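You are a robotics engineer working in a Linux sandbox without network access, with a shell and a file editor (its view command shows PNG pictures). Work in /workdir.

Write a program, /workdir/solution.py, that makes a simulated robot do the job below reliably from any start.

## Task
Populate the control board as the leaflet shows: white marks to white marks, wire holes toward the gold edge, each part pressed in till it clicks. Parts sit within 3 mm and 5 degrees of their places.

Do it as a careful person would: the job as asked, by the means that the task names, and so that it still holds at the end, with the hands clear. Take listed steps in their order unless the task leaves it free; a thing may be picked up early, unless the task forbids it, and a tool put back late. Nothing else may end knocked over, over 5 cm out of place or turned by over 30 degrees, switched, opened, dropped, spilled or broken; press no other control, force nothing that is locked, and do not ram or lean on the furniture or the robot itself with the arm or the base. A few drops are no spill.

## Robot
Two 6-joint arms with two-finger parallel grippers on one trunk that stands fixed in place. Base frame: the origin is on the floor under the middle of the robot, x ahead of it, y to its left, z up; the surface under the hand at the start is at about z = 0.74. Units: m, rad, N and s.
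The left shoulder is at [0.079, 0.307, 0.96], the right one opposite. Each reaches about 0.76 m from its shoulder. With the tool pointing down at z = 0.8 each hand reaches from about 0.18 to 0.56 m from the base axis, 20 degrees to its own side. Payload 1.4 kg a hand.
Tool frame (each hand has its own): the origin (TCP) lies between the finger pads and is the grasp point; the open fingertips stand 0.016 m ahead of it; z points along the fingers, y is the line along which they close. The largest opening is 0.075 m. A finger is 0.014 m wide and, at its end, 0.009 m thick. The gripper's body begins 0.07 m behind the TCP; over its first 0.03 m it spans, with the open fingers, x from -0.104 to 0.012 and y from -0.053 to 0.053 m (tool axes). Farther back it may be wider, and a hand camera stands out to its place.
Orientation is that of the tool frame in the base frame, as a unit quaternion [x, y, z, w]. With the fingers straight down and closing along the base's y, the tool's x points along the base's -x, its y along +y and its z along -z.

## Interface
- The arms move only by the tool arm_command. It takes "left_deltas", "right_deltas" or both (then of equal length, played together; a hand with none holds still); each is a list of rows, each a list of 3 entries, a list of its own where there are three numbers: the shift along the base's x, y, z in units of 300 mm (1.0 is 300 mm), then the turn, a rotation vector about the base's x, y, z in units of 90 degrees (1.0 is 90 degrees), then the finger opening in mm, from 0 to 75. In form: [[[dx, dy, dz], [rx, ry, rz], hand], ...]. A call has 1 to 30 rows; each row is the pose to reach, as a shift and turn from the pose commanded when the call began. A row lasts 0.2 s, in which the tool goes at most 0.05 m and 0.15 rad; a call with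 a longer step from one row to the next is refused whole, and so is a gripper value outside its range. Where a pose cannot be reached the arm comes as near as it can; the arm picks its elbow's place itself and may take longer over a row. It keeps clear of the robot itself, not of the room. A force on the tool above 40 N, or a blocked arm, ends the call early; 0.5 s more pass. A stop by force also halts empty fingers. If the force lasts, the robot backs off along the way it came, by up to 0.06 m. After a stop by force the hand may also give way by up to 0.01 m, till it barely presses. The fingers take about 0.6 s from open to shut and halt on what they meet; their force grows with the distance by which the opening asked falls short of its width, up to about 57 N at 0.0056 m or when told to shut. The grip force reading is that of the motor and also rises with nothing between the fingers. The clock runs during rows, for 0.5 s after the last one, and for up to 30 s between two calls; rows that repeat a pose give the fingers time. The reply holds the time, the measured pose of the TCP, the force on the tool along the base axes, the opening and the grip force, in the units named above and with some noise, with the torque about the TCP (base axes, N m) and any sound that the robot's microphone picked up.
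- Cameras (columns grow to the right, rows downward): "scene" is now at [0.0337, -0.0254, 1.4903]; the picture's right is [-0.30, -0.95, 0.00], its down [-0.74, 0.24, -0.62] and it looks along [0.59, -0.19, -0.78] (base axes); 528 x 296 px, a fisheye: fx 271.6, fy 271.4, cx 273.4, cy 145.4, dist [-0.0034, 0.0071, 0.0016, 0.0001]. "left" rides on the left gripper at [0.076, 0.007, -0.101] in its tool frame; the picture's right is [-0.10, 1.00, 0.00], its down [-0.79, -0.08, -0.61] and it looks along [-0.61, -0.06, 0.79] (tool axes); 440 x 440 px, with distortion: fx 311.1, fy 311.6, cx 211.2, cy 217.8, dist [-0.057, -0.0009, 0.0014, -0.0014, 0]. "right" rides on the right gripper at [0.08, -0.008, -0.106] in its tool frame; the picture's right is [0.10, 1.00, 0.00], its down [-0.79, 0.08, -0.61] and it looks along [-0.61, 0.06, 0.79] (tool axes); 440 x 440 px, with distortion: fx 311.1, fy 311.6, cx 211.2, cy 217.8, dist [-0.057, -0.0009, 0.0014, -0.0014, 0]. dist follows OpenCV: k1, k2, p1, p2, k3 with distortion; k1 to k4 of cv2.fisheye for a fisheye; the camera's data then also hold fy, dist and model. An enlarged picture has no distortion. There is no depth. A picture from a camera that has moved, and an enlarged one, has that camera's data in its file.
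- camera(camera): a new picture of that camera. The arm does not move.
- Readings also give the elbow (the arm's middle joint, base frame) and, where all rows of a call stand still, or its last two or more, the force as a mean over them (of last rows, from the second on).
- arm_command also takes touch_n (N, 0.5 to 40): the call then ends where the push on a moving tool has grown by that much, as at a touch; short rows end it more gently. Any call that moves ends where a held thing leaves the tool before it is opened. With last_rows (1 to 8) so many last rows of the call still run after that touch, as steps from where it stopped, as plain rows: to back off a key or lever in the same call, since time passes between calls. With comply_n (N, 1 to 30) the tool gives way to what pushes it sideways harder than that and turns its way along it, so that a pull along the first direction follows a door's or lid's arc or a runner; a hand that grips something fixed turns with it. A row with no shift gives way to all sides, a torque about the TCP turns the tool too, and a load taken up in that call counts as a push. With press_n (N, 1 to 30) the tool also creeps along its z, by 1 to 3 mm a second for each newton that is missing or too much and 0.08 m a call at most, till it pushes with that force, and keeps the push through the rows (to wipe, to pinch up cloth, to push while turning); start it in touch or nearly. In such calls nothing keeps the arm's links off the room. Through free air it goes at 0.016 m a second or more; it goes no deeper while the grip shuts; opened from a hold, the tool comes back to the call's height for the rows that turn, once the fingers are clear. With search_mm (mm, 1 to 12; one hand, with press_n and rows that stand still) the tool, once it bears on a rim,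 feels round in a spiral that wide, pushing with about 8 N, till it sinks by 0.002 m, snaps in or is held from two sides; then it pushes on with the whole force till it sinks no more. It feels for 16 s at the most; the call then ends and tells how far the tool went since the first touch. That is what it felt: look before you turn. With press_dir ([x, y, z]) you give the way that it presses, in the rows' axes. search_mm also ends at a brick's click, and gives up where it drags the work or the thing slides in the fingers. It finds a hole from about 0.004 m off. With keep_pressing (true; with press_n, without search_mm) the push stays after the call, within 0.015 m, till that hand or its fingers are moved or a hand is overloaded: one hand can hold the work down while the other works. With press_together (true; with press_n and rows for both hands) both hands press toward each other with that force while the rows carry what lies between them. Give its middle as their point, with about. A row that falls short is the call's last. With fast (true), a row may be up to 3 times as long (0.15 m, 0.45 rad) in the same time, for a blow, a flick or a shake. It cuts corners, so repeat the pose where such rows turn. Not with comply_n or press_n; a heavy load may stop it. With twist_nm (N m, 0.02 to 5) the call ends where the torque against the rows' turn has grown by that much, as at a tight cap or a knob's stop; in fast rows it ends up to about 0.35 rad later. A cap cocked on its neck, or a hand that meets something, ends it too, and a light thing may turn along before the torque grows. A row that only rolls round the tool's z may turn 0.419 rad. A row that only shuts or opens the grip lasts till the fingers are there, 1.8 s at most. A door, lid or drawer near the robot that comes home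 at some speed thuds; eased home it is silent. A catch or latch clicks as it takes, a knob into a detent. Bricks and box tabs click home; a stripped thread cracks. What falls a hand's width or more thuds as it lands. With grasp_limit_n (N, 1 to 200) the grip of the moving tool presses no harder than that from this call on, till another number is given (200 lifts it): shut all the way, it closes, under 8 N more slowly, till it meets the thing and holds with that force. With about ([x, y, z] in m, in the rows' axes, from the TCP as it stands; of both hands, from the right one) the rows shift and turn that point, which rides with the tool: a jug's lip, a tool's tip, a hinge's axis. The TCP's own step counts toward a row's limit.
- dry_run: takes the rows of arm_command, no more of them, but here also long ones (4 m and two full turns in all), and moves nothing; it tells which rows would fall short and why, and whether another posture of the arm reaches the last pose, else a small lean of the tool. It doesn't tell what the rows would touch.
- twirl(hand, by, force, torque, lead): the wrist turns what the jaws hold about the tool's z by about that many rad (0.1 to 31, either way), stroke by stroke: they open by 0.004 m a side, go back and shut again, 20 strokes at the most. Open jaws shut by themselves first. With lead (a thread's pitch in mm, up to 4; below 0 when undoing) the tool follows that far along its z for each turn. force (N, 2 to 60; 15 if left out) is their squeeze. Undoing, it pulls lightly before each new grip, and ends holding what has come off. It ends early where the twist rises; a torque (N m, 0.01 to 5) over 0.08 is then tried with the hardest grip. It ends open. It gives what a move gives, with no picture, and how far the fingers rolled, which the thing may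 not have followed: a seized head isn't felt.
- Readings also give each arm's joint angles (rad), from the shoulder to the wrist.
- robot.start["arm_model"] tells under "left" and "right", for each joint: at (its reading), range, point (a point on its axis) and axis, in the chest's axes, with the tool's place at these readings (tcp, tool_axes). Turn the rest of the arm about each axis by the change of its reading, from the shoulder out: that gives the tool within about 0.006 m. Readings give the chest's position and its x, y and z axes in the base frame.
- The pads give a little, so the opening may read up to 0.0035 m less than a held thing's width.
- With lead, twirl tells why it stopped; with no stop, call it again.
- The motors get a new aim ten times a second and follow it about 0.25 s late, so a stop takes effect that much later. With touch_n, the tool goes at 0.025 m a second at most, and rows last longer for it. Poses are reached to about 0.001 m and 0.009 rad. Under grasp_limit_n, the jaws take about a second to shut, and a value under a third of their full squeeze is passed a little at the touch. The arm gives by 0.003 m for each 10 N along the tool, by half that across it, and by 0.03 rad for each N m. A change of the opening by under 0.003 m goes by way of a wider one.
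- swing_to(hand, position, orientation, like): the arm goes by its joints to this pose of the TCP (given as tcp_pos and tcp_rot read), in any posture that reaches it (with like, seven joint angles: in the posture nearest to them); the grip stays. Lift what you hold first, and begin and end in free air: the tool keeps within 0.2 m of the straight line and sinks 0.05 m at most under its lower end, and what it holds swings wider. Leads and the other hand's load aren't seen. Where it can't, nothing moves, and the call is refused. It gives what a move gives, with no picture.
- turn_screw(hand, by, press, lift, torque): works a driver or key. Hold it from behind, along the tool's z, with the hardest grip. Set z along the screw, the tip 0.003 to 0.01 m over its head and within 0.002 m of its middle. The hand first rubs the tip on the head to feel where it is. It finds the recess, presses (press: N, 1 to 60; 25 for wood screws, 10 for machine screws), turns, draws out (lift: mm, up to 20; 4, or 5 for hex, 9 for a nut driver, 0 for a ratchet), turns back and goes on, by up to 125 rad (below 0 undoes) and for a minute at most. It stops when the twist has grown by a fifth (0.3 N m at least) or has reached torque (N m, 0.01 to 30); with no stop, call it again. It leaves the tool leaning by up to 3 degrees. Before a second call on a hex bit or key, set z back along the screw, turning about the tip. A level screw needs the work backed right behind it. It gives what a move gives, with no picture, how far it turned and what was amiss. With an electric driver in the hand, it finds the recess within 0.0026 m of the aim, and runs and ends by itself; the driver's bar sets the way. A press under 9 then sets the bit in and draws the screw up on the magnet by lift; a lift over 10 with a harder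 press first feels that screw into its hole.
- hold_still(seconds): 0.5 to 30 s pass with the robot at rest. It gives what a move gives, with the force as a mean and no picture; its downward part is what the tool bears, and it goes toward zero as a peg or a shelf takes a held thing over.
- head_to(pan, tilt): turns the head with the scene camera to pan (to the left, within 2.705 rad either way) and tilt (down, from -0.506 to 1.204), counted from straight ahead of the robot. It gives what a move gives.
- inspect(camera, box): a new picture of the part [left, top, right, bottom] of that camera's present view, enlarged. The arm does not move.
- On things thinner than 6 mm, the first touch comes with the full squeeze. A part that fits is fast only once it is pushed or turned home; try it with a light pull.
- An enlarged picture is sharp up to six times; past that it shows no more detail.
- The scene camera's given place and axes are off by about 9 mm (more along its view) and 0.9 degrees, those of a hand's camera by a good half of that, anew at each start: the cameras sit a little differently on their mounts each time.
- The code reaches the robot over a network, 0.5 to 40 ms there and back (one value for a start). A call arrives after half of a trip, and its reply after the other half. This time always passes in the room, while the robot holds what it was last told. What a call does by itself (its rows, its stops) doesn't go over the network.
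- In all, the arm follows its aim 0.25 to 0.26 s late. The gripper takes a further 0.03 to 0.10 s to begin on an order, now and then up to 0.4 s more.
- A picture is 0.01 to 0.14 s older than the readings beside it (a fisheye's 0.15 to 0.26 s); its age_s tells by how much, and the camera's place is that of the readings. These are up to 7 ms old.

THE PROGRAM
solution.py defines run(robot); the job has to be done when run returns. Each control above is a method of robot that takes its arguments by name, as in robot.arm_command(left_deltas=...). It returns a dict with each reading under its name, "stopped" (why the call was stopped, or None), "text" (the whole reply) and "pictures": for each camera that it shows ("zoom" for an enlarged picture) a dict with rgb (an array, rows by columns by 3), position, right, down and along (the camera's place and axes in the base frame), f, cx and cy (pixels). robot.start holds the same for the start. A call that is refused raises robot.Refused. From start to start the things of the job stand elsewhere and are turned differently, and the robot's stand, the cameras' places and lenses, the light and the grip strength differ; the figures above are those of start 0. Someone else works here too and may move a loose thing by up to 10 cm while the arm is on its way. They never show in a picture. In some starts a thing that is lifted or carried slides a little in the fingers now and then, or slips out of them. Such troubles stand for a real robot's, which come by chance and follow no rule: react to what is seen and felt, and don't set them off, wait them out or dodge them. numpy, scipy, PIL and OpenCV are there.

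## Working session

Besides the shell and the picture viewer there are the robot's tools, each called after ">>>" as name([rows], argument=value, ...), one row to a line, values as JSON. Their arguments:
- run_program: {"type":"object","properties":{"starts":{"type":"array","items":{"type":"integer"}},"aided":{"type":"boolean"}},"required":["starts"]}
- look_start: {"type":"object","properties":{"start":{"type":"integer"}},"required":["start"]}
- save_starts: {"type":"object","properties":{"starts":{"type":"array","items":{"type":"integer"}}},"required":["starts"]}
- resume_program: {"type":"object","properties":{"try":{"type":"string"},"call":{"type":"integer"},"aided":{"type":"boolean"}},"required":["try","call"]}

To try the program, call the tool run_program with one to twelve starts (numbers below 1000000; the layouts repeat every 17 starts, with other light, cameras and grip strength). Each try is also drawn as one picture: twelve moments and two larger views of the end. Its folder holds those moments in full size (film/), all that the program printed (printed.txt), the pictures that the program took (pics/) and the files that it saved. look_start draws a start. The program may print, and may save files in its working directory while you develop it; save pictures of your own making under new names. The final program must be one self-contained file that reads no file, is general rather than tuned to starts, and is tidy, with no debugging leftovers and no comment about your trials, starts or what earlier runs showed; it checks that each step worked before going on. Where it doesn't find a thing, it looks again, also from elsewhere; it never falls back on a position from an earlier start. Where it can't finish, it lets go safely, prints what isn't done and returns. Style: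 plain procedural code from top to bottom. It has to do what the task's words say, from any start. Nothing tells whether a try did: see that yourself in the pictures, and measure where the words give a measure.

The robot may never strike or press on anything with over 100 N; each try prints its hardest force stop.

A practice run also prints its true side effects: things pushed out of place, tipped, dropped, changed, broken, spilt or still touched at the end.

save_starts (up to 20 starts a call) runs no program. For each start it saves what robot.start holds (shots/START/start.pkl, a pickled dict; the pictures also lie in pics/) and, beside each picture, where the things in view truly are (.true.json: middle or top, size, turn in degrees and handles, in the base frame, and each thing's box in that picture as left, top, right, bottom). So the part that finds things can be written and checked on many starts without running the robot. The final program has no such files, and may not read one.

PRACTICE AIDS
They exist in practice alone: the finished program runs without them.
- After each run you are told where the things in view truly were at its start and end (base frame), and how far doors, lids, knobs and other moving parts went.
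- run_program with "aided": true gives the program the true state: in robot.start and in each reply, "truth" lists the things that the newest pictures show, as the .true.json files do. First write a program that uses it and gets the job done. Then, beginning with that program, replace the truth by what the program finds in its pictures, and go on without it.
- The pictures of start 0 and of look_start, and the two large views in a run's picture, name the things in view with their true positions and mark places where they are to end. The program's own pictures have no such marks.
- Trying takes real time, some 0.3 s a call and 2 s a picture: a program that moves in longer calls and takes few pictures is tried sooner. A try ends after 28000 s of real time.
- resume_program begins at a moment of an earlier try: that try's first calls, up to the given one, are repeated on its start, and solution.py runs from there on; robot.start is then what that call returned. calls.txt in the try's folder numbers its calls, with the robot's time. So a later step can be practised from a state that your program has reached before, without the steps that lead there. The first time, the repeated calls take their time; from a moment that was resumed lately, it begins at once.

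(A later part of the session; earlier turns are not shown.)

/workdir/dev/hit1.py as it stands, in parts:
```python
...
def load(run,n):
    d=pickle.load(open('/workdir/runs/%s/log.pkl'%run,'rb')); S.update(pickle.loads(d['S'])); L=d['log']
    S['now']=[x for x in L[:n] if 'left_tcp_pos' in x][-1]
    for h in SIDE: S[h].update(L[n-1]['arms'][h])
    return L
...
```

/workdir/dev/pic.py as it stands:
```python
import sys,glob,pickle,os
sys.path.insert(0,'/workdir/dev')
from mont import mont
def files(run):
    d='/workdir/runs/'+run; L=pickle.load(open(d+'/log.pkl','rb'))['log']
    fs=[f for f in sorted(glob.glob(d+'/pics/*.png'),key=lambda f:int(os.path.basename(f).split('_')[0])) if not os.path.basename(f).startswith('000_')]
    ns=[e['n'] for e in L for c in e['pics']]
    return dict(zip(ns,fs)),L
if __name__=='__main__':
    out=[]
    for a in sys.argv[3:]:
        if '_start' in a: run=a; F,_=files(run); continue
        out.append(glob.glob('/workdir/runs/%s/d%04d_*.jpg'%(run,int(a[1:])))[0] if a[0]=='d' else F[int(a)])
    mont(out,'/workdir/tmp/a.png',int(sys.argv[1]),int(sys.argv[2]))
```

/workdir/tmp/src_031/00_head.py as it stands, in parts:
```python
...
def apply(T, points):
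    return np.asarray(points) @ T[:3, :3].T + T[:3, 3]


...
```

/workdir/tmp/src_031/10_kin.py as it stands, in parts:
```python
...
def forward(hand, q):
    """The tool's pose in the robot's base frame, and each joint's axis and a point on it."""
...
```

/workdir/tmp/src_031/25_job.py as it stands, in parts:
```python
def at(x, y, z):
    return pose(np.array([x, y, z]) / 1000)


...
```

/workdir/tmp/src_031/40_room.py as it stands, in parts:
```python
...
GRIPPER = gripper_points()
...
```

>>> run_program(starts=[40,37,41,45,34,35,36,38,39,42,43,44])

```text
start 40: the program ran to its end; ended at 1799 s after 1171 calls; force stops 0; side effects: none; picture: runs/032_start40/film.png
truly, at the start (base frame, m): long chip middle [0.429, 0.459, 0.745], turned -145.0 degrees; short chip middle [0.261, 0.429, 0.745], turned -34.0 degrees; round blue capacitor middle [0.38, -0.11, 0.767], turned -144.0 degrees; round blue capacitor middle [0.38, -0.16, 0.767], turned -144.0 degrees; round blue capacitor middle [0.38, -0.21, 0.767], turned -144.0 degrees; black plug-in relay middle [0.244, 0.322, 0.755], turned -75.0 degrees; orange plug-in relay middle [0.537, 0.508, 0.755], turned 77.0 degrees; orange plug-in relay middle [0.639, 0.35, 0.755], turned -122.0 degrees; black plug-in relay middle [0.545, 0.228, 0.755], turned 7.0 degrees; red plug-in fuse middle [0.223, -0.067, 0.743], turned -164.0 degrees; yellow plug-in fuse middle [0.205, 0.006, 0.743], turned 100.0 degrees; purple plug-in fuse middle [0.247, -0.202, 0.743], turned -61.0 degrees; green terminal plug middle [0.536, -0.001, 0.751], turned -86.0 degrees; grey terminal plug middle [0.218, -0.245, 0.751], turned -81.0 degrees; white spacer middle [0.392, -0.065, 0.754], turned -77.0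 degrees; white spacer middle [0.421, -0.25, 0.754], turned 81.0 degrees
truly, at the end (base frame, m): long chip middle [0.337, 0.165, 0.765], turned -93.0 degrees; short chip middle [0.332, 0.075, 0.767], turned -93.0 degrees; round blue capacitor middle [0.283, 0.124, 0.772], turned -93.0 degrees; round blue capacitor middle [0.279, 0.06, 0.774], turned -93.0 degrees; round blue capacitor middle [0.287, 0.188, 0.771], turned -93.0 degrees; black plug-in relay middle [0.389, 0.056, 0.776], turned -93.0 degrees; orange plug-in relay middle [0.394, 0.147, 0.774], turned 87.0 degrees; orange plug-in relay middle [0.392, 0.102, 0.775], turned -93.0 degrees; black plug-in relay middle [0.397, 0.194, 0.773], turned -93.0 degrees; red plug-in fuse middle [0.315, 0.0, 0.774], turned 90.0 degrees; yellow plug-in fuse middle [0.288, 0.001, 0.775], turned 87.0 degrees; purple plug-in fuse middle [0.374, 0.018, 0.764], turned 165.0 degrees; green terminal plug middle [0.536, -0.001, 0.751], turned -86.0 degrees; grey terminal plug middle [0.218, -0.245, 0.751], turned -81.0 degrees; white spacer middle [0.392, -0.065, 0.754], turned -77.0 degrees; white spacer middle [0.421, -0.25, 0.754], turned 81.0 degrees
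Not done: the purple fuse is not seated at 3 A.
Not done: the grey plug is not seated at J4.
Not done: the green plug is not seated at J6.
Not done: the spacer is not seated at left pin.
Not done: the spacer is not seated at right pin.
Not done: the display is not seated at right pin.

start 37: the program ran to its end; ended at 1098 s after 751 calls; force stops 0; side effects: none; picture: runs/032_start37/film.png
truly, at the start (base frame, m): long chip middle [0.348, 0.223, 0.745], turned -39.0 degrees; short chip middle [0.349, 0.393, 0.745], turned 177.0 degrees; round blue capacitor middle [0.48, -0.21, 0.767], turned -144.0 degrees; round blue capacitor middle [0.48, -0.26, 0.767], turned -144.0 degrees; round blue capacitor middle [0.48, -0.31, 0.767], turned -144.0 degrees; black plug-in relay middle [0.662, 0.138, 0.755], turned 72.0 degrees; orange plug-in relay middle [0.52, 0.28, 0.755], turned 111.0 degrees; orange plug-in relay middle [0.583, 0.123, 0.755], turned 120.0 degrees; black plug-in relay middle [0.602, -0.048, 0.755], turned 1.0 degrees; red plug-in fuse middle [0.411, -0.413, 0.743], turned -173.0 degrees; yellow plug-in fuse middle [0.427, -0.175, 0.743], turned -98.0 degrees; purple plug-in fuse middle [0.349, -0.429, 0.743], turned -151.0 degrees; green terminal plug middle [0.64, -0.22, 0.751], turned 95.0 degrees; white spacer middle [0.65, -0.153, 0.754], turned -93.0 degrees; white spacer middle [0.519, -0.165, 0.754], turned -106.0 degrees; display module middle [0.559, 0.433, 0.745], turned -55.0 degrees
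truly, at the end (base frame, m): long chip middle [0.44, 0.088, 0.762], turned -90.0 degrees; short chip middle [0.44, -0.002, 0.761], turned -90.0 degrees; round blue capacitor middle [0.388, -0.021, 0.767], turned -90.0 degrees; round blue capacitor middle [0.388, 0.043, 0.767], turned -90.0 degrees; round blue capacitor middle [0.388, 0.107, 0.767], turned -90.0 degrees; black plug-in relay middle [0.498, 0.12, 0.772], turned 90.0 degrees; orange plug-in relay middle [0.498, 0.074, 0.772], turned 90.0 degrees; orange plug-in relay middle [0.498, 0.028, 0.772], turned 90.0 degrees; black plug-in relay middle [0.498, -0.018, 0.772], turned 89.0 degrees; green terminal plug middle [0.506, -0.076, 0.768], turned -90.0 degrees; grey terminal plug middle [0.466, -0.076, 0.768], turned -90.0 degrees; white spacer middle [0.44, 0.046, 0.77], turned -33.0 degrees; white spacer middle [0.44, 0.13, 0.77], turned -61.0 degrees; display module middle [0.44, 0.088, 0.783], turned 90.0 degrees

start 41: the program ran to its end; ended at 1026 s after 692 calls; force stops 0; side effects: none; picture: runs/032_start41/film.png
truly, at the start (base frame, m): long chip middle [0.458, 0.326, 0.745], turned -180.0 degrees; short chip middle [0.536, 0.28, 0.745], turned 95.0 degrees; round blue capacitor middle [0.48, -0.26, 0.767], turned -144.0 degrees; round blue capacitor middle [0.48, -0.31, 0.767], turned -144.0 degrees; round blue capacitor middle [0.48, -0.36, 0.767], turned -144.0 degrees; orange plug-in relay middle [0.323, 0.016, 0.755], turned -62.0 degrees; orange plug-in relay middle [0.634, -0.124, 0.755], turned 95.0 degrees; black plug-in relay middle [0.392, 0.227, 0.755], turned -178.0 degrees; red plug-in fuse middle [0.626, -0.223, 0.743], turned 78.0 degrees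; yellow plug-in fuse middle [0.429, -0.23, 0.743], turned 110.0 degrees; purple plug-in fuse middle [0.574, -0.1, 0.743], turned 107.0 degrees; green terminal plug middle [0.576, -0.337, 0.751], turned -158.0 degrees; grey terminal plug middle [0.594, -0.151, 0.751], turned -14.0 degrees; white spacer middle [0.625, -0.311, 0.754], turned -178.0 degrees; white spacer middle [0.588, -0.189, 0.754], turned 123.0 degrees; display module middle [0.601, 0.038, 0.745], turned -68.0 degrees
truly, at the end (base frame, m): long chip middle [0.44, 0.039, 0.763], turned -90.0 degrees; short chip middle [0.44, -0.052, 0.762], turned -90.0 degrees; round blue capacitor middle [0.388, -0.006, 0.767], turned -90.0 degrees; round blue capacitor middle [0.388, -0.07, 0.767], turned -90.0 degrees; round blue capacitor middle [0.388, 0.058, 0.767], turned -90.0 degrees; black plug-in relay middle [0.498, -0.068, 0.772], turned 90.0 degrees; orange plug-in relay middle [0.498, 0.025, 0.772], turned 90.0 degrees; orange plug-in relay middle [0.497, -0.021, 0.772], turned 90.0 degrees; black plug-in relay middle [0.497, 0.07, 0.772], turned 90.0 degrees; red plug-in fuse middle [0.428, -0.129, 0.767], turned 90.0 degrees; purple plug-in fuse middle [0.374, -0.128, 0.767], turned 91.0 degrees; green terminal plug middle [0.506, -0.125, 0.768], turned -90.0 degrees; grey terminal plug middle [0.466, -0.126, 0.768], turned -90.0 degrees; white spacer middle [0.44, 0.08, 0.77], turned 168.0 degrees; display module middle [0.44, 0.038, 0.783], turned -91.0 degrees

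start 45: the program ran to its end; ended at 911 s after 603 calls; force stops 0; side effects: none; picture: runs/032_start45/film.png
truly, at the start (base frame, m): long chip middle [0.268, 0.201, 0.745], turned 104.0 degrees; short chip middle [0.28, 0.27, 0.745], turned -79.0 degrees; round blue capacitor middle [0.38, -0.21, 0.767], turned -144.0 degrees; round blue capacitor middle [0.38, -0.26, 0.767], turned -144.0 degrees; round blue capacitor middle [0.38, -0.31, 0.767], turned -144.0 degrees; black plug-in relay middle [0.344, 0.378, 0.755], turned -21.0 degrees; orange plug-in relay middle [0.317, 0.432, 0.755], turned -5.0 degrees; orange plug-in relay middle [0.574, 0.266, 0.755], turned -5.0 degrees; black plug-in relay middle [0.338, 0.3, 0.755], turned 179.0 degrees; red plug-in fuse middle [0.437, -0.364, 0.743], turned -27.0 degrees; yellow plug-in fuse middle [0.484, -0.01, 0.743], turned -8.0 degrees; purple plug-in fuse middle [0.537, -0.075, 0.743], turned 175.0 degrees; green terminal plug middle [0.228, -0.171, 0.751], turned -165.0 degrees; grey terminal plug middle [0.53, -0.241, 0.751], turned -9.0 degrees; white spacer middle [0.547, 0.076, 0.754], turned -113.0 degrees; white spacer middle [0.383, 0.216, 0.754], turned -28.0 degrees
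truly, at the end (base frame, m): long chip middle [0.34, 0.088, 0.763], turned -90.0 degrees; short chip middle [0.34, -0.002, 0.762], turned -90.0 degrees; round blue capacitor middle [0.288, 0.043, 0.766], turned -90.0 degrees; round blue capacitor middle [0.288, -0.021, 0.766], turned -90.0 degrees; round blue capacitor middle [0.288, 0.107, 0.766], turned -90.0 degrees; black plug-in relay middle [0.398, -0.018, 0.772], turned -90.0 degrees; orange plug-in relay middle [0.398, 0.073, 0.772], turned -90.0 degrees; orange plug-in relay middle [0.398, 0.028, 0.772], turned -90.0 degrees; black plug-in relay middle [0.398, 0.12, 0.772], turned 90.0 degrees; yellow plug-in fuse middle [0.301, -0.079, 0.767], turned 90.0 degrees; green terminal plug middle [0.406, -0.076, 0.767], turned -90.0 degrees; grey terminal plug middle [0.366, -0.076, 0.767], turned -90.0 degrees; white spacer middle [0.34, 0.046, 0.77], turned -68.0 degrees; white spacer middle [0.34, 0.13, 0.77], turned -162.0 degrees; display module middle [0.34, 0.088, 0.783], turned 90.0 degrees

start 34: the program ran to its end; ended at 1054 s after 691 calls; force stops 0; side effects: none; picture: runs/032_start34/film.png
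truly, at the start (base frame, m): long chip middle [0.458, 0.138, 0.745], turned -133.0 degrees; short chip middle [0.516, 0.279, 0.745], turned 51.0 degrees; round blue capacitor middle [0.43, -0.26, 0.767], turned -144.0 degrees; round blue capacitor middle [0.43, -0.31, 0.767], turned -144.0 degrees; round blue capacitor middle [0.43, -0.36, 0.767], turned -144.0 degrees; black plug-in relay middle [0.598, 0.236, 0.755], turned 19.0 degrees; orange plug-in relay middle [0.397, 0.422, 0.755], turned -130.0 degrees; orange plug-in relay middle [0.551, 0.113, 0.755], turned -134.0 degrees; black plug-in relay middle [0.273, 0.051, 0.755], turned -54.0 degrees; red plug-in fuse middle [0.354, -0.254, 0.743], turned -169.0 degrees; yellow plug-in fuse middle [0.279, -0.006, 0.743], turned -101.0 degrees; purple plug-in fuse middle [0.277, -0.253, 0.743], turned -62.0 degrees; green terminal plug middle [0.371, -0.435, 0.751], turned -12.0 degrees; grey terminal plug middle [0.556, -0.238, 0.751], turned -143.0 degrees; white spacer middle [0.596, -0.066, 0.754], turned 139.0 degrees; white spacer middle [0.35, -0.214, 0.754], turned -135.0 degrees
truly, at the end (base frame, m): long chip middle [0.39, 0.038, 0.761], turned -90.0 degrees; short chip middle [0.39, -0.052, 0.762], turned -90.0 degrees; round blue capacitor middle [0.338, -0.007, 0.767], turned -90.0 degrees; round blue capacitor middle [0.338, -0.071, 0.767], turned -90.0 degrees; round blue capacitor middle [0.338, 0.057, 0.767], turned -90.0 degrees; black plug-in relay middle [0.448, 0.07, 0.772], turned -90.0 degrees; orange plug-in relay middle [0.448, 0.024, 0.772], turned 90.0 degrees; orange plug-in relay middle [0.448, -0.023, 0.772], turned -90.0 degrees; black plug-in relay middle [0.448, -0.069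, 0.772], turned 90.0 degrees; red plug-in fuse middle [0.378, -0.129, 0.767], turned 90.0 degrees; yellow plug-in fuse middle [0.351, -0.129, 0.767], turned 90.0 degrees; purple plug-in fuse middle [0.324, -0.13, 0.767], turned 90.0 degrees; green terminal plug middle [0.456, -0.126, 0.768], turned -90.0 degrees; grey terminal plug middle [0.416, -0.126, 0.768], turned -90.0 degrees; white spacer middle [0.39, -0.004, 0.77], turned -178.0 degrees; white spacer middle [0.39, 0.08, 0.77], turned -45.0 degrees

start 35: the program ran to its end; ended at 977 s after 656 calls; force stops 0; side effects: none; picture: runs/032_start35/film.png
truly, at the start (base frame, m): long chip middle [0.53, 0.379, 0.745], turned -142.0 degrees; short chip middle [0.45, 0.243, 0.745], turned -149.0 degrees; round blue capacitor middle [0.48, -0.16, 0.767], turned -144.0 degrees; round blue capacitor middle [0.48, -0.21, 0.767], turned -144.0 degrees; round blue capacitor middle [0.48, -0.26, 0.767], turned -144.0 degrees; black plug-in relay middle [0.409, 0.305, 0.755], turned 15.0 degrees; orange plug-in relay middle [0.462, 0.311, 0.755], turned -162.0 degrees; orange plug-in relay middle [0.507, 0.222, 0.755], turned 20.0 degrees; black plug-in relay middle [0.552, 0.435, 0.755], turned -13.0 degrees; yellow plug-in fuse middle [0.319, 0.055, 0.743], turned 3.0 degrees; purple plug-in fuse middle [0.348, -0.392, 0.743], turned -151.0 degrees; green terminal plug middle [0.624, -0.228, 0.751], turned -125.0 degrees; grey terminal plug middle [0.604, -0.143, 0.751], turned 178.0 degrees; white spacer middle [0.481, 0.374, 0.754], turned -159.0 degrees; display module middle [0.603, 0.232, 0.745], turned 7.0 degrees
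truly, at the end (base frame, m): short chip middle [0.44, 0.049, 0.761], turned -90.0 degrees; round blue capacitor middle [0.388, 0.094, 0.767], turned -90.0 degrees; round blue capacitor middle [0.388, 0.03, 0.767], turned -90.0 degrees; round blue capacitor middle [0.388, 0.158, 0.767], turned -90.0 degrees; black plug-in relay middle [0.497, 0.171, 0.772], turned 90.0 degrees; orange plug-in relay middle [0.498, 0.124, 0.772], turned 90.0 degrees; orange plug-in relay middle [0.498, 0.079, 0.772], turned -90.0 degrees; black plug-in relay middle [0.497, 0.032, 0.772], turned -90.0 degrees; yellow plug-in fuse middle [0.401, -0.029, 0.767], turned 91.0 degrees; green terminal plug middle [0.506, -0.026, 0.768], turned -90.0 degrees; white spacer middle [0.44, 0.18, 0.77], turned 50.0 degrees; display module middle [0.44, 0.138, 0.783], turned -90.0 degrees

start 36: the program ran to its end; ended at 1308 s after 866 calls; force stops 0; side effects: none; picture: runs/032_start36/film.png
truly, at the start (base frame, m): long chip middle [0.558, 0.241, 0.745], turned -89.0 degrees; short chip middle [0.262, 0.441, 0.745], turned -18.0 degrees; round blue capacitor middle [0.43, -0.26, 0.767], turned -144.0 degrees; round blue capacitor middle [0.43, -0.31, 0.767], turned -144.0 degrees; black plug-in relay middle [0.412, 0.38, 0.755], turned 41.0 degrees; orange plug-in relay middle [0.278, 0.278, 0.755], turned 55.0 degrees; orange plug-in relay middle [0.664, 0.229, 0.755], turned -60.0 degrees; black plug-in relay middle [0.302, 0.366, 0.755], turned 34.0 degrees; red plug-in fuse middle [0.354, -0.16, 0.743], turned 97.0 degrees; yellow plug-in fuse middle [0.29, -0.169, 0.743], turned 77.0 degrees; purple plug-in fuse middle [0.56, 0.002, 0.743], turned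 53.0 degrees; green terminal plug middle [0.543, -0.138, 0.751], turned 105.0 degrees; grey terminal plug middle [0.442, -0.376, 0.751], turned 9.0 degrees; white spacer middle [0.574, -0.218, 0.754], turned -127.0 degrees; white spacer middle [0.522, 0.088, 0.754], turned 43.0 degrees; display module middle [0.382, 0.27, 0.745], turned 65.0 degrees
truly, at the end (base frame, m): short chip middle [0.39, -0.002, 0.762], turned -90.0 degrees; round blue capacitor middle [0.338, 0.043, 0.767], turned -90.0 degrees; round blue capacitor middle [0.338, -0.021, 0.767], turned -90.0 degrees; round blue capacitor middle [0.338, 0.107, 0.767], turned -90.0 degrees; black plug-in relay middle [0.447, 0.12, 0.772], turned 89.0 degrees; orange plug-in relay middle [0.448, 0.074, 0.772], turned 90.0 degrees; orange plug-in relay middle [0.448, 0.028, 0.772], turned 90.0 degrees; black plug-in relay middle [0.448, -0.018, 0.772], turned -90.0 degrees; red plug-in fuse middle [0.378, -0.08, 0.767], turned 90.0 degrees; yellow plug-in fuse middle [0.351, -0.079, 0.767], turned 91.0 degrees; purple plug-in fuse middle [0.324, -0.079, 0.767], turned 87.0 degrees; green terminal plug middle [0.456, -0.076, 0.768], turned -90.0 degrees; grey terminal plug middle [0.416, -0.076, 0.767], turned -90.0 degrees; white spacer middle [0.39, 0.046, 0.77], turned 82.0 degrees; white spacer middle [0.39, 0.13, 0.77], turned -63.0 degrees; display module middle [0.39, 0.088, 0.783], turned -90.0 degrees

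start 38: the program ran to its end; ended at 1070 s after 720 calls; force stops 0; side effects: none; picture: runs/032_start38/film.png
truly, at the start (base frame, m): long chip middle [0.454, 0.29, 0.745], turned -99.0 degrees; short chip middle [0.511, 0.374, 0.745], turned -44.0 degrees; round blue capacitor middle [0.48, -0.16, 0.767], turned -144.0 degrees; round blue capacitor middle [0.48, -0.21, 0.767], turned -144.0 degrees; round blue capacitor middle [0.48, -0.26, 0.767], turned -144.0 degrees; black plug-in relay middle [0.41, 0.396, 0.755], turned -144.0 degrees; orange plug-in relay middle [0.506, 0.279, 0.755], turned 39.0 degrees; orange plug-in relay middle [0.345, 0.255, 0.755], turned 27.0 degrees; black plug-in relay middle [0.661, 0.402, 0.755], turned -38.0 degrees; red plug-in fuse middle [0.494, -0.356, 0.743], turned 98.0 degrees; yellow plug-in fuse middle [0.432, -0.123, 0.743], turned 109.0 degrees; green terminal plug middle [0.315, -0.003, 0.751], turned 147.0 degrees; grey terminal plug middle [0.322, -0.331, 0.751], turned -139.0 degrees; white spacer middle [0.548, -0.114, 0.754], turned -162.0 degrees; display module middle [0.624, 0.163, 0.745], turned -125.0 degrees
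truly, at the end (base frame, m): short chip middle [0.44, 0.047, 0.761], turned -90.0 degrees; round blue capacitor middle [0.388, 0.093, 0.767], turned -90.0 degrees; round blue capacitor middle [0.388, 0.029, 0.767], turned -90.0 degrees; round blue capacitor middle [0.388, 0.157, 0.767], turned -90.0 degrees; black plug-in relay middle [0.498, 0.17, 0.772], turned 89.0 degrees; orange plug-in relay middle [0.498, 0.078, 0.772], turned -91.0 degrees; orange plug-in relay middle [0.498, 0.124, 0.772], turned -90.0 degrees; black plug-in relay middle [0.498, 0.031, 0.772], turned -90.0 degrees; purple plug-in fuse middle [0.374, -0.03, 0.767], turned 90.0 degrees; green terminal plug middle [0.506, -0.026, 0.768], turned -90.0 degrees; white spacer middle [0.44, 0.096, 0.77], turned -116.0 degrees; white spacer middle [0.44, 0.18, 0.77], turned 94.0 degrees; display module middle [0.44, 0.138, 0.783], turned 90.0 degrees

start 39: the program ran to its end; ended at 1154 s after 819 calls; force stops 0; side effects: none; picture: runs/032_start39/film.png
truly, at the start (base frame, m): long chip middle [0.33, 0.318, 0.745], turned 79.0 degrees; short chip middle [0.283, 0.283, 0.745], turned 129.0 degrees; round blue capacitor middle [0.43, -0.16, 0.767], turned -144.0 degrees; round blue capacitor middle [0.43, -0.21, 0.767], turned -144.0 degrees; round blue capacitor middle [0.43, -0.26, 0.767], turned -144.0 degrees; black plug-in relay middle [0.454, 0.253, 0.755], turned -150.0 degrees; orange plug-in relay middle [0.472, 0.337, 0.755], turned -127.0 degrees; orange plug-in relay middle [0.377, 0.262, 0.755], turned -46.0 degrees; black plug-in relay middle [0.426, 0.392, 0.755], turned -100.0 degrees; red plug-in fuse middle [0.617, -0.197, 0.743], turned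 -46.0 degrees; yellow plug-in fuse middle [0.299, -0.313, 0.743], turned -37.0 degrees; purple plug-in fuse middle [0.257, -0.175, 0.743], turned -25.0 degrees; green terminal plug middle [0.263, -0.108, 0.751], turned -25.0 degrees; grey terminal plug middle [0.566, -0.074, 0.751], turned 31.0 degrees; white spacer middle [0.379, -0.133, 0.754], turned 135.0 degrees; white spacer middle [0.522, -0.11, 0.754], turned 118.0 degrees
truly, at the end (base frame, m): long chip middle [0.39, 0.138, 0.762], turned -90.0 degrees; short chip middle [0.39, 0.048, 0.762], turned -90.0 degrees; round blue capacitor middle [0.338, 0.03, 0.767], turned -90.0 degrees; round blue capacitor middle [0.338, 0.094, 0.767], turned -90.0 degrees; round blue capacitor middle [0.338, 0.158, 0.767], turned -90.0 degrees; black plug-in relay middle [0.448, 0.171, 0.772], turned 90.0 degrees; orange plug-in relay middle [0.448, 0.124, 0.772], turned -90.0 degrees; orange plug-in relay middle [0.448, 0.078, 0.772], turned -90.0 degrees; black plug-in relay middle [0.448, 0.033, 0.772], turned 90.0 degrees; red plug-in fuse middle [0.378, -0.028, 0.767], turned 90.0 degrees; yellow plug-in fuse middle [0.351, -0.028, 0.767], turned 90.0 degrees; green terminal plug middle [0.456, -0.026, 0.768], turned -90.0 degrees; grey terminal plug middle [0.416, -0.025, 0.768], turned -90.0 degrees; white spacer middle [0.39, 0.181, 0.77], turned 178.0 degrees; display module middle [0.39, 0.139, 0.783], turned -90.0 degrees

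start 42: the program ran to its end; ended at 203 s after 93 calls; force stops 0; side effects: none; picture: runs/032_start42/film.png
truly, at the start (base frame, m): long chip middle [0.654, 0.113, 0.745], turned -1.0 degrees; short chip middle [0.401, 0.349, 0.745], turned 88.0 degrees; round blue capacitor middle [0.53, -0.11, 0.767], turned -144.0 degrees; round blue capacitor middle [0.53, -0.16, 0.767], turned -144.0 degrees; round blue capacitor middle [0.53, -0.21, 0.767], turned -144.0 degrees; black plug-in relay middle [0.416, 0.42, 0.755], turned -152.0 degrees; orange plug-in relay middle [0.465, 0.459, 0.755], turned -168.0 degrees; black plug-in relay middle [0.518, 0.357, 0.755], turned -164.0 degrees; red plug-in fuse middle [0.585, -0.111, 0.743], turned -161.0 degrees; yellow plug-in fuse middle [0.628, -0.24, 0.743], turned 63.0 degrees; purple plug-in fuse middle [0.628, 0.056, 0.743], turned 1.0 degrees; green terminal plug middle [0.474, -0.214, 0.751], turned 150.0 degrees; grey terminal plug middle [0.493, -0.269, 0.751], turned -15.0 degrees; white spacer middle [0.551, -0.062, 0.754], turned 116.0 degrees; white spacer middle [0.373, -0.055, 0.754], turned -143.0 degrees; display module middle [0.549, 0.415, 0.745], turned -168.0 degrees
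truly, at the end (base frame, m): long chip middle [0.697, 0.051, 0.745], turned -7.0 degrees; short chip middle [0.401, 0.349, 0.745], turned 88.0 degrees; round blue capacitor middle [0.53, -0.11, 0.767], turned -144.0 degrees; round blue capacitor middle [0.53, -0.16, 0.767], turned -144.0 degrees; round blue capacitor middle [0.53, -0.21, 0.767], turned -144.0 degrees; black plug-in relay middle [0.416, 0.42, 0.755], turned -152.0 degrees; orange plug-in relay middle [0.59, 0.517, 0.755], turned -154.0 degrees; orange plug-in relay middle [0.465, 0.459, 0.755], turned -168.0 degrees; black plug-in relay middle [0.518, 0.357, 0.755], turned -164.0 degrees; purple plug-in fuse middle [0.628, 0.056, 0.743], turned 1.0 degrees; green terminal plug middle [0.474, -0.214, 0.751], turned 150.0 degrees; display module middle [0.549, 0.415, 0.745], turned -168.0 degrees
Not done: the long chip is not seated at U1.
Not done: the short chip is not seated at U2.
Not done: the capacitor is not seated at C1.
Not done: the capacitor is not seated at C2.
Not done: the capacitor is not seated at C3.
Not done: the black relay is not seated at K1.
Not done: the orange relay is not seated at K2.
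Not done: the orange relay is not seated at K3.
Not done: the black relay is not seated at K4.
Not done: the red fuse is not seated at 10 A.
Not done: the yellow fuse is not seated at 20 A.
Not done: the purple fuse is not seated at 3 A.
Not done: the grey plug is not seated at J4.
Not done: the green plug is not seated at J6.
Not done: the spacer is not seated at left pin.
Not done: the spacer is not seated at right pin.
Not done: the display is not seated at right pin.

start 43: the program ran to its end; ended at 1069 s after 732 calls; force stops 0; side effects: none; picture: runs/032_start43/film.png
truly, at the start (base frame, m): long chip middle [0.387, 0.157, 0.745], turned -21.0 degrees; short chip middle [0.399, 0.252, 0.745], turned -105.0 degrees; round blue capacitor middle [0.53, -0.26, 0.767], turned -144.0 degrees; round blue capacitor middle [0.53, -0.31, 0.767], turned -144.0 degrees; round blue capacitor middle [0.53, -0.36, 0.767], turned -144.0 degrees; black plug-in relay middle [0.665, 0.052, 0.755], turned -22.0 degrees; orange plug-in relay middle [0.545, 0.346, 0.755], turned 144.0 degrees; orange plug-in relay middle [0.542, 0.191, 0.755], turned 106.0 degrees; black plug-in relay middle [0.457, 0.236, 0.755], turned 93.0 degrees; red plug-in fuse middle [0.49, -0.23, 0.743], turned 45.0 degrees; yellow plug-in fuse middle [0.451, -0.291, 0.745], turned 123.0 degrees; purple plug-in fuse middle [0.419, -0.431, 0.743], turned 126.0 degrees; green terminal plug middle [0.378, -0.204, 0.751], turned -161.0 degrees; grey terminal plug middle [0.623, -0.195, 0.751], turned 74.0 degrees; white spacer middle [0.582, 0.154, 0.754], turned -53.0 degrees; white spacer middle [0.517, 0.149, 0.754], turned 65.0 degrees
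truly, at the end (base frame, m): long chip middle [0.49, 0.038, 0.761], turned -90.0 degrees; short chip middle [0.49, -0.052, 0.763], turned -90.0 degrees; round blue capacitor middle [0.438, -0.07, 0.767], turned -90.0 degrees; round blue capacitor middle [0.438, -0.006, 0.766], turned -90.0 degrees; round blue capacitor middle [0.438, 0.058, 0.767], turned -90.0 degrees; black plug-in relay middle [0.548, -0.068, 0.772], turned -90.0 degrees; orange plug-in relay middle [0.547, 0.024, 0.772], turned 90.0 degrees; orange plug-in relay middle [0.548, -0.021, 0.773], turned 90.0 degrees; black plug-in relay middle [0.547, 0.07, 0.772], turned 90.0 degrees; red plug-in fuse middle [0.478, -0.129, 0.767], turned 90.0 degrees; yellow plug-in fuse middle [0.451, -0.129, 0.767], turned 91.0 degrees; green terminal plug middle [0.556, -0.126, 0.768], turned -90.0 degrees; grey terminal plug middle [0.516, -0.126, 0.768], turned -90.0 degrees; white spacer middle [0.49, 0.08, 0.77], turned 66.0 degrees; display module middle [0.49, 0.038, 0.783], turned 90.0 degrees

start 44: the program ran to its end; ended at 979 s after 674 calls; force stops 0; side effects: none; picture: runs/032_start44/film.png
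truly, at the start (base frame, m): long chip middle [0.42, 0.369, 0.745], turned 167.0 degrees; short chip middle [0.358, 0.446, 0.745], turned -83.0 degrees; round blue capacitor middle [0.48, -0.16, 0.767], turned -144.0 degrees; round blue capacitor middle [0.48, -0.21, 0.767], turned -144.0 degrees; round blue capacitor middle [0.48, -0.26, 0.767], turned -144.0 degrees; black plug-in relay middle [0.543, 0.367, 0.755], turned 35.0 degrees; orange plug-in relay middle [0.32, 0.144, 0.755], turned 29.0 degrees; orange plug-in relay middle [0.574, 0.068, 0.755], turned -37.0 degrees; black plug-in relay middle [0.46, 0.311, 0.755], turned 154.0 degrees; red plug-in fuse middle [0.338, -0.246, 0.743], turned 157.0 degrees; yellow plug-in fuse middle [0.544, -0.166, 0.743], turned 15.0 degrees; green terminal plug middle [0.343, -0.316, 0.751], turned 101.0 degrees; grey terminal plug middle [0.648, -0.076, 0.751], turned -85.0 degrees; white spacer middle [0.553, -0.086, 0.754], turned -7.0 degrees; white spacer middle [0.59, -0.046, 0.754], turned -18.0 degrees; display module middle [0.575, 0.214, 0.745], turned 61.0 degrees
truly, at the end (base frame, m): short chip middle [0.44, 0.048, 0.762], turned -90.0 degrees; round blue capacitor middle [0.388, 0.093, 0.767], turned -90.0 degrees; round blue capacitor middle [0.388, 0.029, 0.767], turned -90.0 degrees; round blue capacitor middle [0.388, 0.157, 0.767], turned -90.0 degrees; black plug-in relay middle [0.497, 0.032, 0.772], turned 90.0 degrees; orange plug-in relay middle [0.498, 0.124, 0.772], turned -90.0 degrees; orange plug-in relay middle [0.498, 0.078, 0.772], turned -90.0 degrees; black plug-in relay middle [0.498, 0.17, 0.772], turned 90.0 degrees; green terminal plug middle [0.506, -0.026, 0.768],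 turned -90.0 degrees; grey terminal plug middle [0.466, -0.026, 0.767], turned -90.0 degrees; white spacer middle [0.44, 0.18, 0.77], turned 38.0 degrees; white spacer middle [0.44, 0.096, 0.77], turned 11.0 degrees; display module middle [0.44, 0.138, 0.783], turned -90.0 degrees
```

```bash
cd /workdir; python3 dev/sum.py 032 | cut -c1-420; cat runs/032_start42/dbg.txt | cut -c1-200
```

```text
032_start34 17 shochi@87:wiggle1,thumb1 cap@167:LOST1,stop1,survey1,closer1 | 
032_start35 17 orarel@253:slid1 | 
032_start36 17 lonchi@60:wiggle1,thumb1 orarel@307:wiggle2,nosight2,slid1,lowscore2,entered12 redfus@430:survey1,drag1 purfus@571:reach1 greplu@652:survey2,drag1 | 
032_start37 17 shochi@83:wiggle1,thumb1 blarel@244:wiggle1,thumb1 blarel@344:survey1 redfus@413:wiggle1,entered7 | 
032_start38 17 lonchi@61:wiggle1,thumb1 shochi@104:wiggle1,thumb1 cap@150:wiggle1,thumb1 blarel@361:wiggle1,thumb1 yelfus@452:wiggle1 | 
032_start39 17 cap@107:layover2 cap@195:layover2 purfus@465:LOST1,stop1,survey1,pivot2,layover2 dis@745:survey1 | 
032_start40 12 shochi@82:wiggle1,thumb1 redfus@328:survey1 yelfus@409:survey1,drag1 purfus@490:noclick1,LOST8,wiggle1,stop2,reach44,survey12,nosight6,slid1,lowscore2,pivot7,layover8,closer5,drag2 |  at J4.
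Not done: the green plug is not seated at J6.
Not done: the spacer is not seated at left pin.
Not done: the spacer is not seated at right pin.
Not done: the display is not seated at right pin.
032_start41 17 cap@122:layover2 | 
032_start42 1 lonchi@61:survey3,FAILED |  at J4.
Not done: the green plug is not seated at J6.
Not done: the spacer is not seated at left pin.
Not done: the spacer is not seated at right pin.
Not done: the display is not seated at right pin.
032_start43 17 lonchi@60:wiggle1,thumb1 yelfus@466:slid1 spa@624:wiggle1,entered8 | 
032_start44 17 blarel@212:survey1 | 
032_start45 17  | 
36 learnt left n=10 fit=[ -1.1  -2.1   3.1 -14.6 -18.8   4.8   5.9  -1.3  -0.6   5.5   1.9  -1.1   1.5  -1.6   1.8  -4.8  -6.4   0.2] table=[513.5  -2.2 -15.8]
61 learnt right n=10 fit=[  2.2  14.9  -5.5 -49.3  18.2  -9.    3.2   1.3  -0.4   3.1  -0.8   2.7  -0.2 -17.8  -1.3 -16.8  -7.    0.1] table=[520.1  -0.8 -16.5]
61 ===== long chip
62 choice left cost=1.58 tilt=-40.00 width=16.00 at=[165.5  -7.1 -11. ]
66 seen long chip score=0.09 shift=[45.7 15.2  0. ] yaw=12.00
77    fallen grey plug score=0.45 at=[124.3 -29.3  -5.2]
77 survey [('grey plug', 0.72)]
77 no choice 0
85    fallen grey plug score=0.46 at=[124.2 -30.3  -5. ]
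85 survey [('grey plug', 0.71)]
85 no choice 0
93    fallen grey plug score=0.45 at=[124.7 -29.7  -5.2]
93 survey [('grey plug', 0.71)]
93 no choice 0
```

```bash
cd /workdir && awk '/===== red fuse/{f=1} f' runs/032_start40/dbg.txt | grep -v "wipe\|dragged\|board ok=True\|eased" | cut -c1-150 | head -150
```

```text
328 ===== red fuse
329 choice left cost=4.00 tilt=0.00 width=19.00 at=[-118.2 -187.6  -13.2]
332 seen red fuse score=0.30 shift=[17.5 -5.4  0. ] yaw=0.00
343 survey []
344 choice left cost=4.00 tilt=0.00 width=19.00 at=[ -42.4 -177.8  -13.2]
348 seen red fuse score=0.90 shift=[-1.1 -1.5 -0.4] yaw=0.25
351 down miss=[-1.4 -2.5  1.2  0.2  0.6  1.4] height=0.60 spare=10
352 shut gap=17.40 width=19.00
354 grasp score=0.75 change=[ 2.9 -0.7 -4.2  0.1 -0.5  1.2]
357 set down cost=4.00 at=[ 56.5 327.    1.1] miss=[ 0.1 11.1 -0.6 -1.8 -0.7  0.4]
359 layover (np.int64(196), np.int64(0), np.int64(0))
360 choice left cost=1.00 tilt=15.00 width=19.00 at=[ 60.  320.  -13.3]
364 seen red fuse score=0.94 shift=[-3.1  1.3  0.5] yaw=0.38
366 down miss=[-1.4 -1.3  0.  -0.2 -0.3  0.8] height=0.60 spare=10
367 shut gap=17.70 width=19.00
369 grasp score=0.72 change=[ 10.6  -2.6 -18.8  -0.9  -0.4   2.2]
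369 pivot start=74.86 end=20.00 hinge=[-5.1 -0.2 15.8] ok=-45.00 x=[ 44.2 -96.   19.4]
392 grasp score=0.57 change=[ -13.4 -116.5    9.9    0.3    0.3   -1.7]
392 pivoted angle=13.33 tool=-45.00 hinge=[-3.8 -0.1 12.8]
395 grasp score=0.66 change=[-0.8 -2.2 -3.2 -0.2 -0.   0.6]
400 entered miss=[-0.3  1.2  6.7] tilt=-13.20
404 entered miss=[-0.4  0.4  7.2] tilt=-13.20
405 pressed force=5 miss=[ 0.8 -1.1 -0.3 -0.3  1.5  4.5] felt=[-0.5  0.4  6.3]
406       ! snap None []
406 pressed force=12 miss=[ 7.1  2.4 -0.9 -0.6  1.8 -0.3] felt=[-0.8  0.7 13.2]
409 left clicked=True
409 ===== yellow fuse
415 drag left after=1.73 cost=0.09 shift=[ 12.5 -70.9   0. ]
418 seen yellow fuse score=0.92 shift=[-0.8  0.8 -0.5] yaw=0.15
444 survey []
445 choice right cost=1.01 tilt=15.01 width=19.00 at=[-122.7 -182.1  -13.3]
448 seen yellow fuse score=0.93 shift=[-1.2  0.4 -0.2] yaw=0.60
450 down miss=[-0.7  0.6  4.3 -1.  -0.1  0.6] height=0.60 spare=10
451 shut gap=17.50 width=19.00
453 grasp score=0.68 change=[ 16.4 -60.3 -23.7  -1.2  -0.4   1.3]
453 pivot start=71.55 end=15.00 hinge=[-6.6 -0.2 13.7] ok=-40.00 x=[ 44.7 -96.   19.1]
478 grasp score=0.62 change=[ -10.7 -200.6    0.8   -1.5    0.4   -0.8]
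478 pivoted angle=3.50 tool=-39.82 hinge=[-6.2  0.1 11.6]
481 grasp score=0.66 change=[ 5.9  0.4  2.1  0.1  0.1 -0. ]
485 entered miss=[-0.1 -0.3  7.4] tilt=-3.53
486 pressed force=5 miss=[-0.1 -3.8  1.   0.  -0.1  5. ] felt=[-1.3 -0.2  6.5]
487       ! snap None []
487 pressed force=12 miss=[-5.9  0.   0.9 -0.7 -1.1 -0.9] felt=[-0.2  0.7 12.4]
490 left clicked=True
490 ===== purple fuse
491 drag right after=4.31 cost=0.11 shift=[-18.4  15.4   0. ]
494 seen purple fuse score=0.87 shift=[-1.3 -0.2  0.2] yaw=0.62
514 survey []
515 choice right cost=4.14 tilt=5.00 width=19.00 at=[-109.7 -310.4  -13.3]
518 seen purple fuse score=0.89 shift=[-2.6  0.7 -0.2] yaw=1.20
520 down miss=[-2.5  2.6  2.8 -1.3 -0.3  0. ] height=0.60 spare=10
521 shut gap=17.60 width=19.00
523 grasp score=0.66 change=[ -4.6 -13.2   4.1  -2.1  -0.2   1. ]
526 set down cost=4.02 at=[ 199.8 -409.3    1.6] miss=[-1.1 -1.1 -4.2  1.6 -0.1  1. ]
528 layover (np.int64(201), np.int64(0), np.int64(0))
529 choice right cost=1.01 tilt=15.00 width=19.00 at=[ 200.  -400.   -13.3]
533 seen purple fuse score=0.92 shift=[ 0.5 -0.4 -0. ] yaw=-0.21
535 down miss=[ 2.6 -1.   3.2 -0.8  0.7  1. ] height=0.60 spare=10
536 shut gap=17.70 width=19.00
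538 grasp score=0.75 change=[ 8.8  9.8 -1.9  0.9 -0.2  0.8]
538 pivot start=75.56 end=15.00 hinge=[-4.  -0.1 14.7] ok=-40.00 x=[ 45.8 -96.   18.4]
562 grasp score=0.65 change=[-1.4 26.4 -0.6  0.5  0.  -1.1]
562 pivoted angle=16.51 tool=-40.24 hinge=[-3.8 -0.1 12.7]
565 grasp score=0.73 change=[ 3.   1.2 -1.2  0.2  0.  -0.2]
569 entered miss=[-0.   2.   7.6] tilt=-16.58
572 entered miss=[-0.  -1.8  6.7] tilt=-16.58
575 entered miss=[0.6 2.6 7.7] tilt=-16.58
580 entered miss=[-1.8  1.1  6.6] tilt=-16.58
585 entered miss=[-0.8 -0.1  6. ] tilt=-16.58
586       ! None None ["right hand out of reach, approached as far as the arm can: row 3 (row 3: the arm would meet the robot's body; short by 0.005 m
586 pressed force=5 miss=[-0.1 -2.6  7.8 -0.5  0.5  4.8] felt=[-1.  -0.3  7.3]
588       ! None None ["right hand out of reach, approached as far as the arm can: row 1 (row 1: the arm would meet the robot's body; short by 0.002 m
590       ! None None ["right hand out of reach, approached as far as the arm can: row 1 (row 1: the arm would meet the robot's body; short by 0.003 m
590 wiggle travel=2.39
591       ! None None ["right hand out of reach, approached as far as the arm can: row 1 (row 1: the arm would meet the robot's body; short by 0.007 m
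591 pressed force=5 miss=[12.6 -9.5  4.1 -2.5 -0.1  3.7] felt=[ 0.  -0.3  7.5]
599 stands score=0.64 miss=[-0.3 -4.5  2.7] turned=70.54
599 left clicked=False
599 LOST
610    fallen purple fuse score=0.66 at=[ -67.6 -100.4   17.8]
610 survey [('purple fuse', 0.61)]
614 closer purple fuse score=0.71 at=[ -64.2 -101.7   17.6] up=[0.2 0.8 0.6]
615 choice left cost=1.28 tilt=25.41 width=5.50 at=[ -64.2 -101.7   17.6]
620 seen purple fuse score=0.84 shift=[-0.9  1.   0.1] yaw=4.39
622 down miss=[ 1.7 -4.6  5.  -0.6  1.4 -1.2] height=10.34 spare=10
624 down again miss=[-14.2  -6.3   3.4   1.6  -2.8   4.1]
625 shut gap=0.00 width=5.50
637    fallen purple fuse score=0.70 at=[ -67.6 -100.8   18.1]
637 survey [('purple fuse', 0.65)]
641 closer purple fuse score=0.75 at=[ -64.3 -101.3   17.5] up=[0.2 0.8 0.5]
642 choice right cost=1.32 tilt=-41.55 width=5.50 at=[ -64.3 -101.3   17.5]
648 seen purple fuse score=0.82 shift=[-1.9 -6.   0.3] yaw=-0.05
650 down miss=[-0.1 -0.1  6.4  0.2  0.4 -0.7] height=9.55 spare=10
651 shut gap=4.10 width=5.50
653 grasp score=0.53 change=[ -14.2 -272.    -2.6   -0.2    0.6    1.8]
653 layover None
653 LOST
656 set down cost=0.00 at=[ 140.  -200.    19.3] miss=[ 8.4 -0.4  5.3  0.8  3.1  5.5]
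670 survey []
671 choice right cost=4.02 tilt=-5.00 width=19.00 at=[ 131.5 -202.8  -13.2]
674 seen purple fuse score=0.92 shift=[1.9 1.4 2.3] yaw=0.28
676 down miss=[-0.7  0.1  0.9 -0.2  0.1  0.6] height=0.60 spare=10
677 shut gap=17.40 width=19.00
679 grasp score=0.65 change=[ 5.7  0.3 -2.4  0.  -0.1 -0.2]
682 set down cost=4.02 at=[ 199.9 -408.5   -0.2] miss=[-8.1  8.3  2.1 -2.4 -0.9  2.5]
684 layover (np.int64(201), np.int64(0), np.int64(0))
685 choice right cost=1.01 tilt=15.00 width=19.00 at=[ 200.  -400.   -13.3]
689 seen purple fuse score=0.92 shift=[-3.6 -0.9  0. ] yaw=-0.04
692 down miss=[ 7.5  5.6  0.4 -1.3 -0.1  1.2] height=0.60 spare=10
693 shut gap=17.50 width=19.00
695 grasp score=0.75 change=[ 2.7  3.6  5.6 -0.6 -0.1  0.9]
695 pivot start=75.20 end=15.00 hinge=[-3.4 -0.2 14.9] ok=-40.00 x=[ 45.7 -96.   18.4]
699 board ok=False
721       ! None None ["right hand out of reach, approached as far as the arm can: row 1 (row 1: the arm would meet the robot's body; short by 0.002 m
722       ! None None ["right hand out of reach, approached as far as the arm can: row 1 (row 1: the arm would meet the robot's body; short by 0.021 m
723       ! None None ["right hand out of reach, approached as far as the arm can: row 1 (row 1: the arm would meet the robot's body; short by 0.022 m
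724       ! None None ["right hand out of reach, approached as far as the arm can: row 1 (row 1: the arm would meet the robot's body; short by 0.024 m
725       ! None None ["right hand out of reach, approached as far as the arm can: row 1 (row 1: the arm would meet the robot's body; short by 0.026 m
726       ! None None ["right hand out of reach, approached as far as the arm can: row 1 (row 1: the arm would meet the robot's body; short by 0.028 m
727       ! None None ["right hand out of reach, approached as far as the arm can: row 1 (row 1: the arm would meet the robot's body; short by 0.029 m
728       ! None None ["right hand out of reach, approached as far as the arm can: row 1 (row 1: the arm would meet the robot's body; short by 0.031 m
729       ! None None ["right hand out of reach, approached as far as the arm can: row 1 (row 1: the arm would meet the robot's body; short by 0.033 m
730       ! None None ["right hand out of reach, approached as far as the arm can: row 1 (row 1: the arm would meet the robot's body; short by 0.035 m
737 grasp score=0.52 change=[ 20.2  91.  -29.1  -0.7  -0.2  -1.2]
737 pivoted angle=20.20 tool=-31.09 hinge=[-5.  -0.1 12.9]
741 layover None
741 LOST
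744 set down cost=0.00 at=[ 140.  -200.    15.5] miss=[-2.6  4.2  0.3 -1.5 -0.8 -3.2]
757 survey []
758 choice right cost=1.01 tilt=15.00 width=19.00 at=[ 141.1 -201.7  -13.2]
762 seen purple fuse score=0.94 shift=[1.4 2.  0.9] yaw=-0.47
764 down miss=[-4.8 -4.4  1.7 -0.1 -0.9  1.7] height=0.60 spare=10
765 shut gap=17.50 width=19.00
767 grasp score=0.76 change=[  3.2 -11.7   2.1   0.2  -0.    0.5]
767 pivot start=74.33 end=15.00 hinge=[-4.2 -0.2 13.8] ok=-40.00 x=[ 45.5 -96.   18.6]
771 board ok=False
793       ! None None ["right hand out of reach, approached as far as the arm can: row 1 (row 1: the arm would meet the robot's body; short by 0.001 m
794       ! None None ["right hand out of reach, approached as far as the arm can: row 1 (row 1: the arm would meet the robot's body; short by 0.018 m
795       ! None None ["right hand out of reach, approached as far as the arm can: row 1 (row 1: the arm would meet the robot's body; short by 0.02 m 
796       ! None None ["right hand out of reach, approached as far as the arm can: row 1 (row 1: the arm would meet the robot's body; short by 0.022 m
797       ! None None ["right hand out of reach, approached as far as the arm can: row 1 (row 1: the arm would meet the robot's body; short by 0.024 m
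798       ! None None ["right hand out of reach, approached as far as the arm can: row 1 (row 1: the arm would meet the robot's body; short by 0.025 m
799       ! None None ["right hand out of reach, approached as far as the arm can: row 1 (row 1: the arm would meet the robot's body; short by 0.027 m
800       ! None None ["right hand out of reach, approached as far as the arm can: row 1 (row 1: the arm would meet the robot's body; short by 0.029 m
801       ! None None ["right hand out of reach, approached as far as the arm can: row 1 (row 1: the arm would meet the robot's body; short by 0.03 m 
802       ! None None ["right hand out of reach, approached as far as the arm can: row 1 (row 1: the arm would meet the robot's body; short by 0.032 m
803       ! None None ["right hand out of reach, approached as far as the arm can: row 1 (row 1: the arm would meet the robot's body; short by 0.034 m
809 grasp score=0.45 change=[ 5.5 31.7 -4.3 -0.3 -0.2  1.2]
809 pivoted angle=16.81 tool=-31.21 hinge=[-4.8 -0.3 14.1]
813 layover None
```

```bash
cd /workdir && sed -n 1,40p src/10_kin.py; cat > dev/body1.py <<'E'
exec(open('/workdir/dev/at.py').read())
import re
np.set_printoptions(precision=3,suppress=True,linewidth=200)
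for d in sorted(glob.glob('/workdir/runs/03[0-9]_start*')+glob.glob('/workdir/runs/028_start*')):
    try: L=pickle.load(open(d+'/log.pkl','rb'))['log']
    except Exception: continue
    last=-99
    for e in L:
        if "robot's body" in e.get('text','') and e['name']=='arm_command' and e['n']>last+12:
            last=e['n']; h='left' if 'left hand out' in e['text'] else 'right'
            q=np.delete(e[h+'_joint angles'],2); T=forward(h,q)[0]
            P=apply(T,GRIPPER[:,:3]); k=P[:,0].argmin()
            print(d[-11:],e['n'],h,q,'tcp',T[:3,3],'cam',apply(T,[0.08,0,-0.105]),'minx',P[k],GRIPPER[k,:3]*1e3,'elbow',np.array(e[h+'_elbow']))
E
OMP_NUM_THREADS=1 timeout 300 python3 dev/body1.py | cut -c1-260 | head -30
```

```text
# ---------------------------------------------------------------- the arms' geometry

LOW = np.array([-2.583, -1.536, 0.035, -1.536, 0.035, -2.059])
HIGH = np.array([3.019, 2.059, 3.054, 1.536, 3.107, 2.059])
DOWN = turn(Y, 180)
CHEST = 0.96 * Z


def forward(hand, q):
    """The tool's pose in the robot's base frame, and each joint's axis and a point on it."""
    s = SIDE[hand]
    links = [([0.06, 0.3 * s, 0.96], -s * Z, 0), ([0.02, 0, 0], Y, 0), ([0, 0, 0.264], Y, np.pi / 2),
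             ([0.245, 0, 0.06], Y, np.pi / 2), ([0, 0, -0.074], s * X, np.pi / 2), ([0, 0, 0], s * Z, 0)]
    T, axes, points = np.eye(4), [], []
    for (offset, axis, zero), angle in zip(links, q):
        T = T @ pose(offset, rot(axis * (angle - zero)))
        axes.append(T[:3, :3] @ axis)
        points.append(T[:3, 3])
    return T @ DOWN @ pose([0.044, 0, 0.1663]), np.array(axes), np.array(points)


def backward(hand, T):
    """Joint angles for tool poses (..., 4, 4) in the base frame; NaN where they are out of reach."""
    s = SIDE[hand]
    x, z = T[..., :3, 0], T[..., :3, 2]
    w = T[..., :3, 3] - 0.1663 * z - 0.044 * x - [0.06, 0.3 * s, 0.96]
    a = np.arctan2(w[..., 1], w[..., 0])
    out = np.stack([np.cos(a), np.sin(a), 0 * a], -1)
    side = np.stack([-np.sin(a), np.cos(a), 0 * a], -1)
    b = np.arctan2(-(z * out).sum(-1), -z[..., 2])
    c = np.arcsin(np.clip((z * side).sum(-1), -1, 1))
    ahead = out * np.cos(b)[..., None] - Z * np.sin(b)[..., None]
    d = np.arctan2((T[..., :3, 1] * ahead).sum(-1) * -1, -(x * ahead).sum(-1))
    r = np.hypot(w[..., 0], w[..., 1]) - 0.02 + 0.074 * np.sin(b)
    h = w[..., 2] + 0.074 * np.cos(b)
    upper, fore = 0.264, np.hypot(0.245, 0.06)
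    k = (r * r + h * h - upper ** 2 - fore ** 2) / (2 * upper * fore)
    bend = np.arccos(np.where(np.abs(k) < 1, k, np.nan))
    shoulder = np.arctan2(r, h) - np.arctan2(fore * np.sin(bend), upper + fore * np.cos(bend))
028_start13 593 left [0.841 0.508 1.986 0.393 1.773 0.876] tcp [0.312 0.018 0.789] cam [0.204 0.018 0.863] minx [0.182 0.027 0.866] [  99.   10. -115.] elbow [0.159 0.188 1.191]
032_start36 647 left [1.018 0.805 1.449 0.693 1.852 0.99 ] tcp [ 0.312 -0.087  0.791] cam [ 0.201 -0.086  0.863] minx [ 0.18  -0.096  0.866] [  99.  -10. -115.] elbow [0.169 0.12  1.144]
032_start40 586 right [0.988 0.56  1.874 0.553 1.777 0.998] tcp [0.267 0.018 0.791] cam [0.163 0.019 0.873] minx [0.142 0.009 0.877] [  99.  -10. -115.] elbow [ 0.149 -0.167  1.183]
032_start40 721 right [0.935 0.637 1.906 0.134 2.075 0.841] tcp [0.365 0.027 0.78 ] cam [0.237 0.027 0.813] minx [0.212 0.016 0.828] [  90.  -10. -133.] elbow [ 0.166 -0.157  1.172]
032_start40 793 right [0.934 0.63  1.911 0.155 2.087 0.843] tcp [0.364 0.021 0.781] cam [0.236 0.022 0.813] minx [0.21  0.012 0.829] [  90.  -10. -133.] elbow [ 0.167 -0.156  1.174]
032_start40 866 right [0.937 0.635 1.908 0.138 2.082 0.846] tcp [0.365 0.025 0.78 ] cam [0.237 0.026 0.813] minx [0.211 0.016 0.828] [  90.  -10. -133.] elbow [ 0.165 -0.158  1.175]
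032_start40 939 right [0.93  0.639 1.901 0.147 2.066 0.841] tcp [0.365 0.025 0.779] cam [0.237 0.025 0.813] minx [0.212 0.015 0.829] [  90.  -10. -133.] elbow [ 0.164 -0.16   1.17 ]
```

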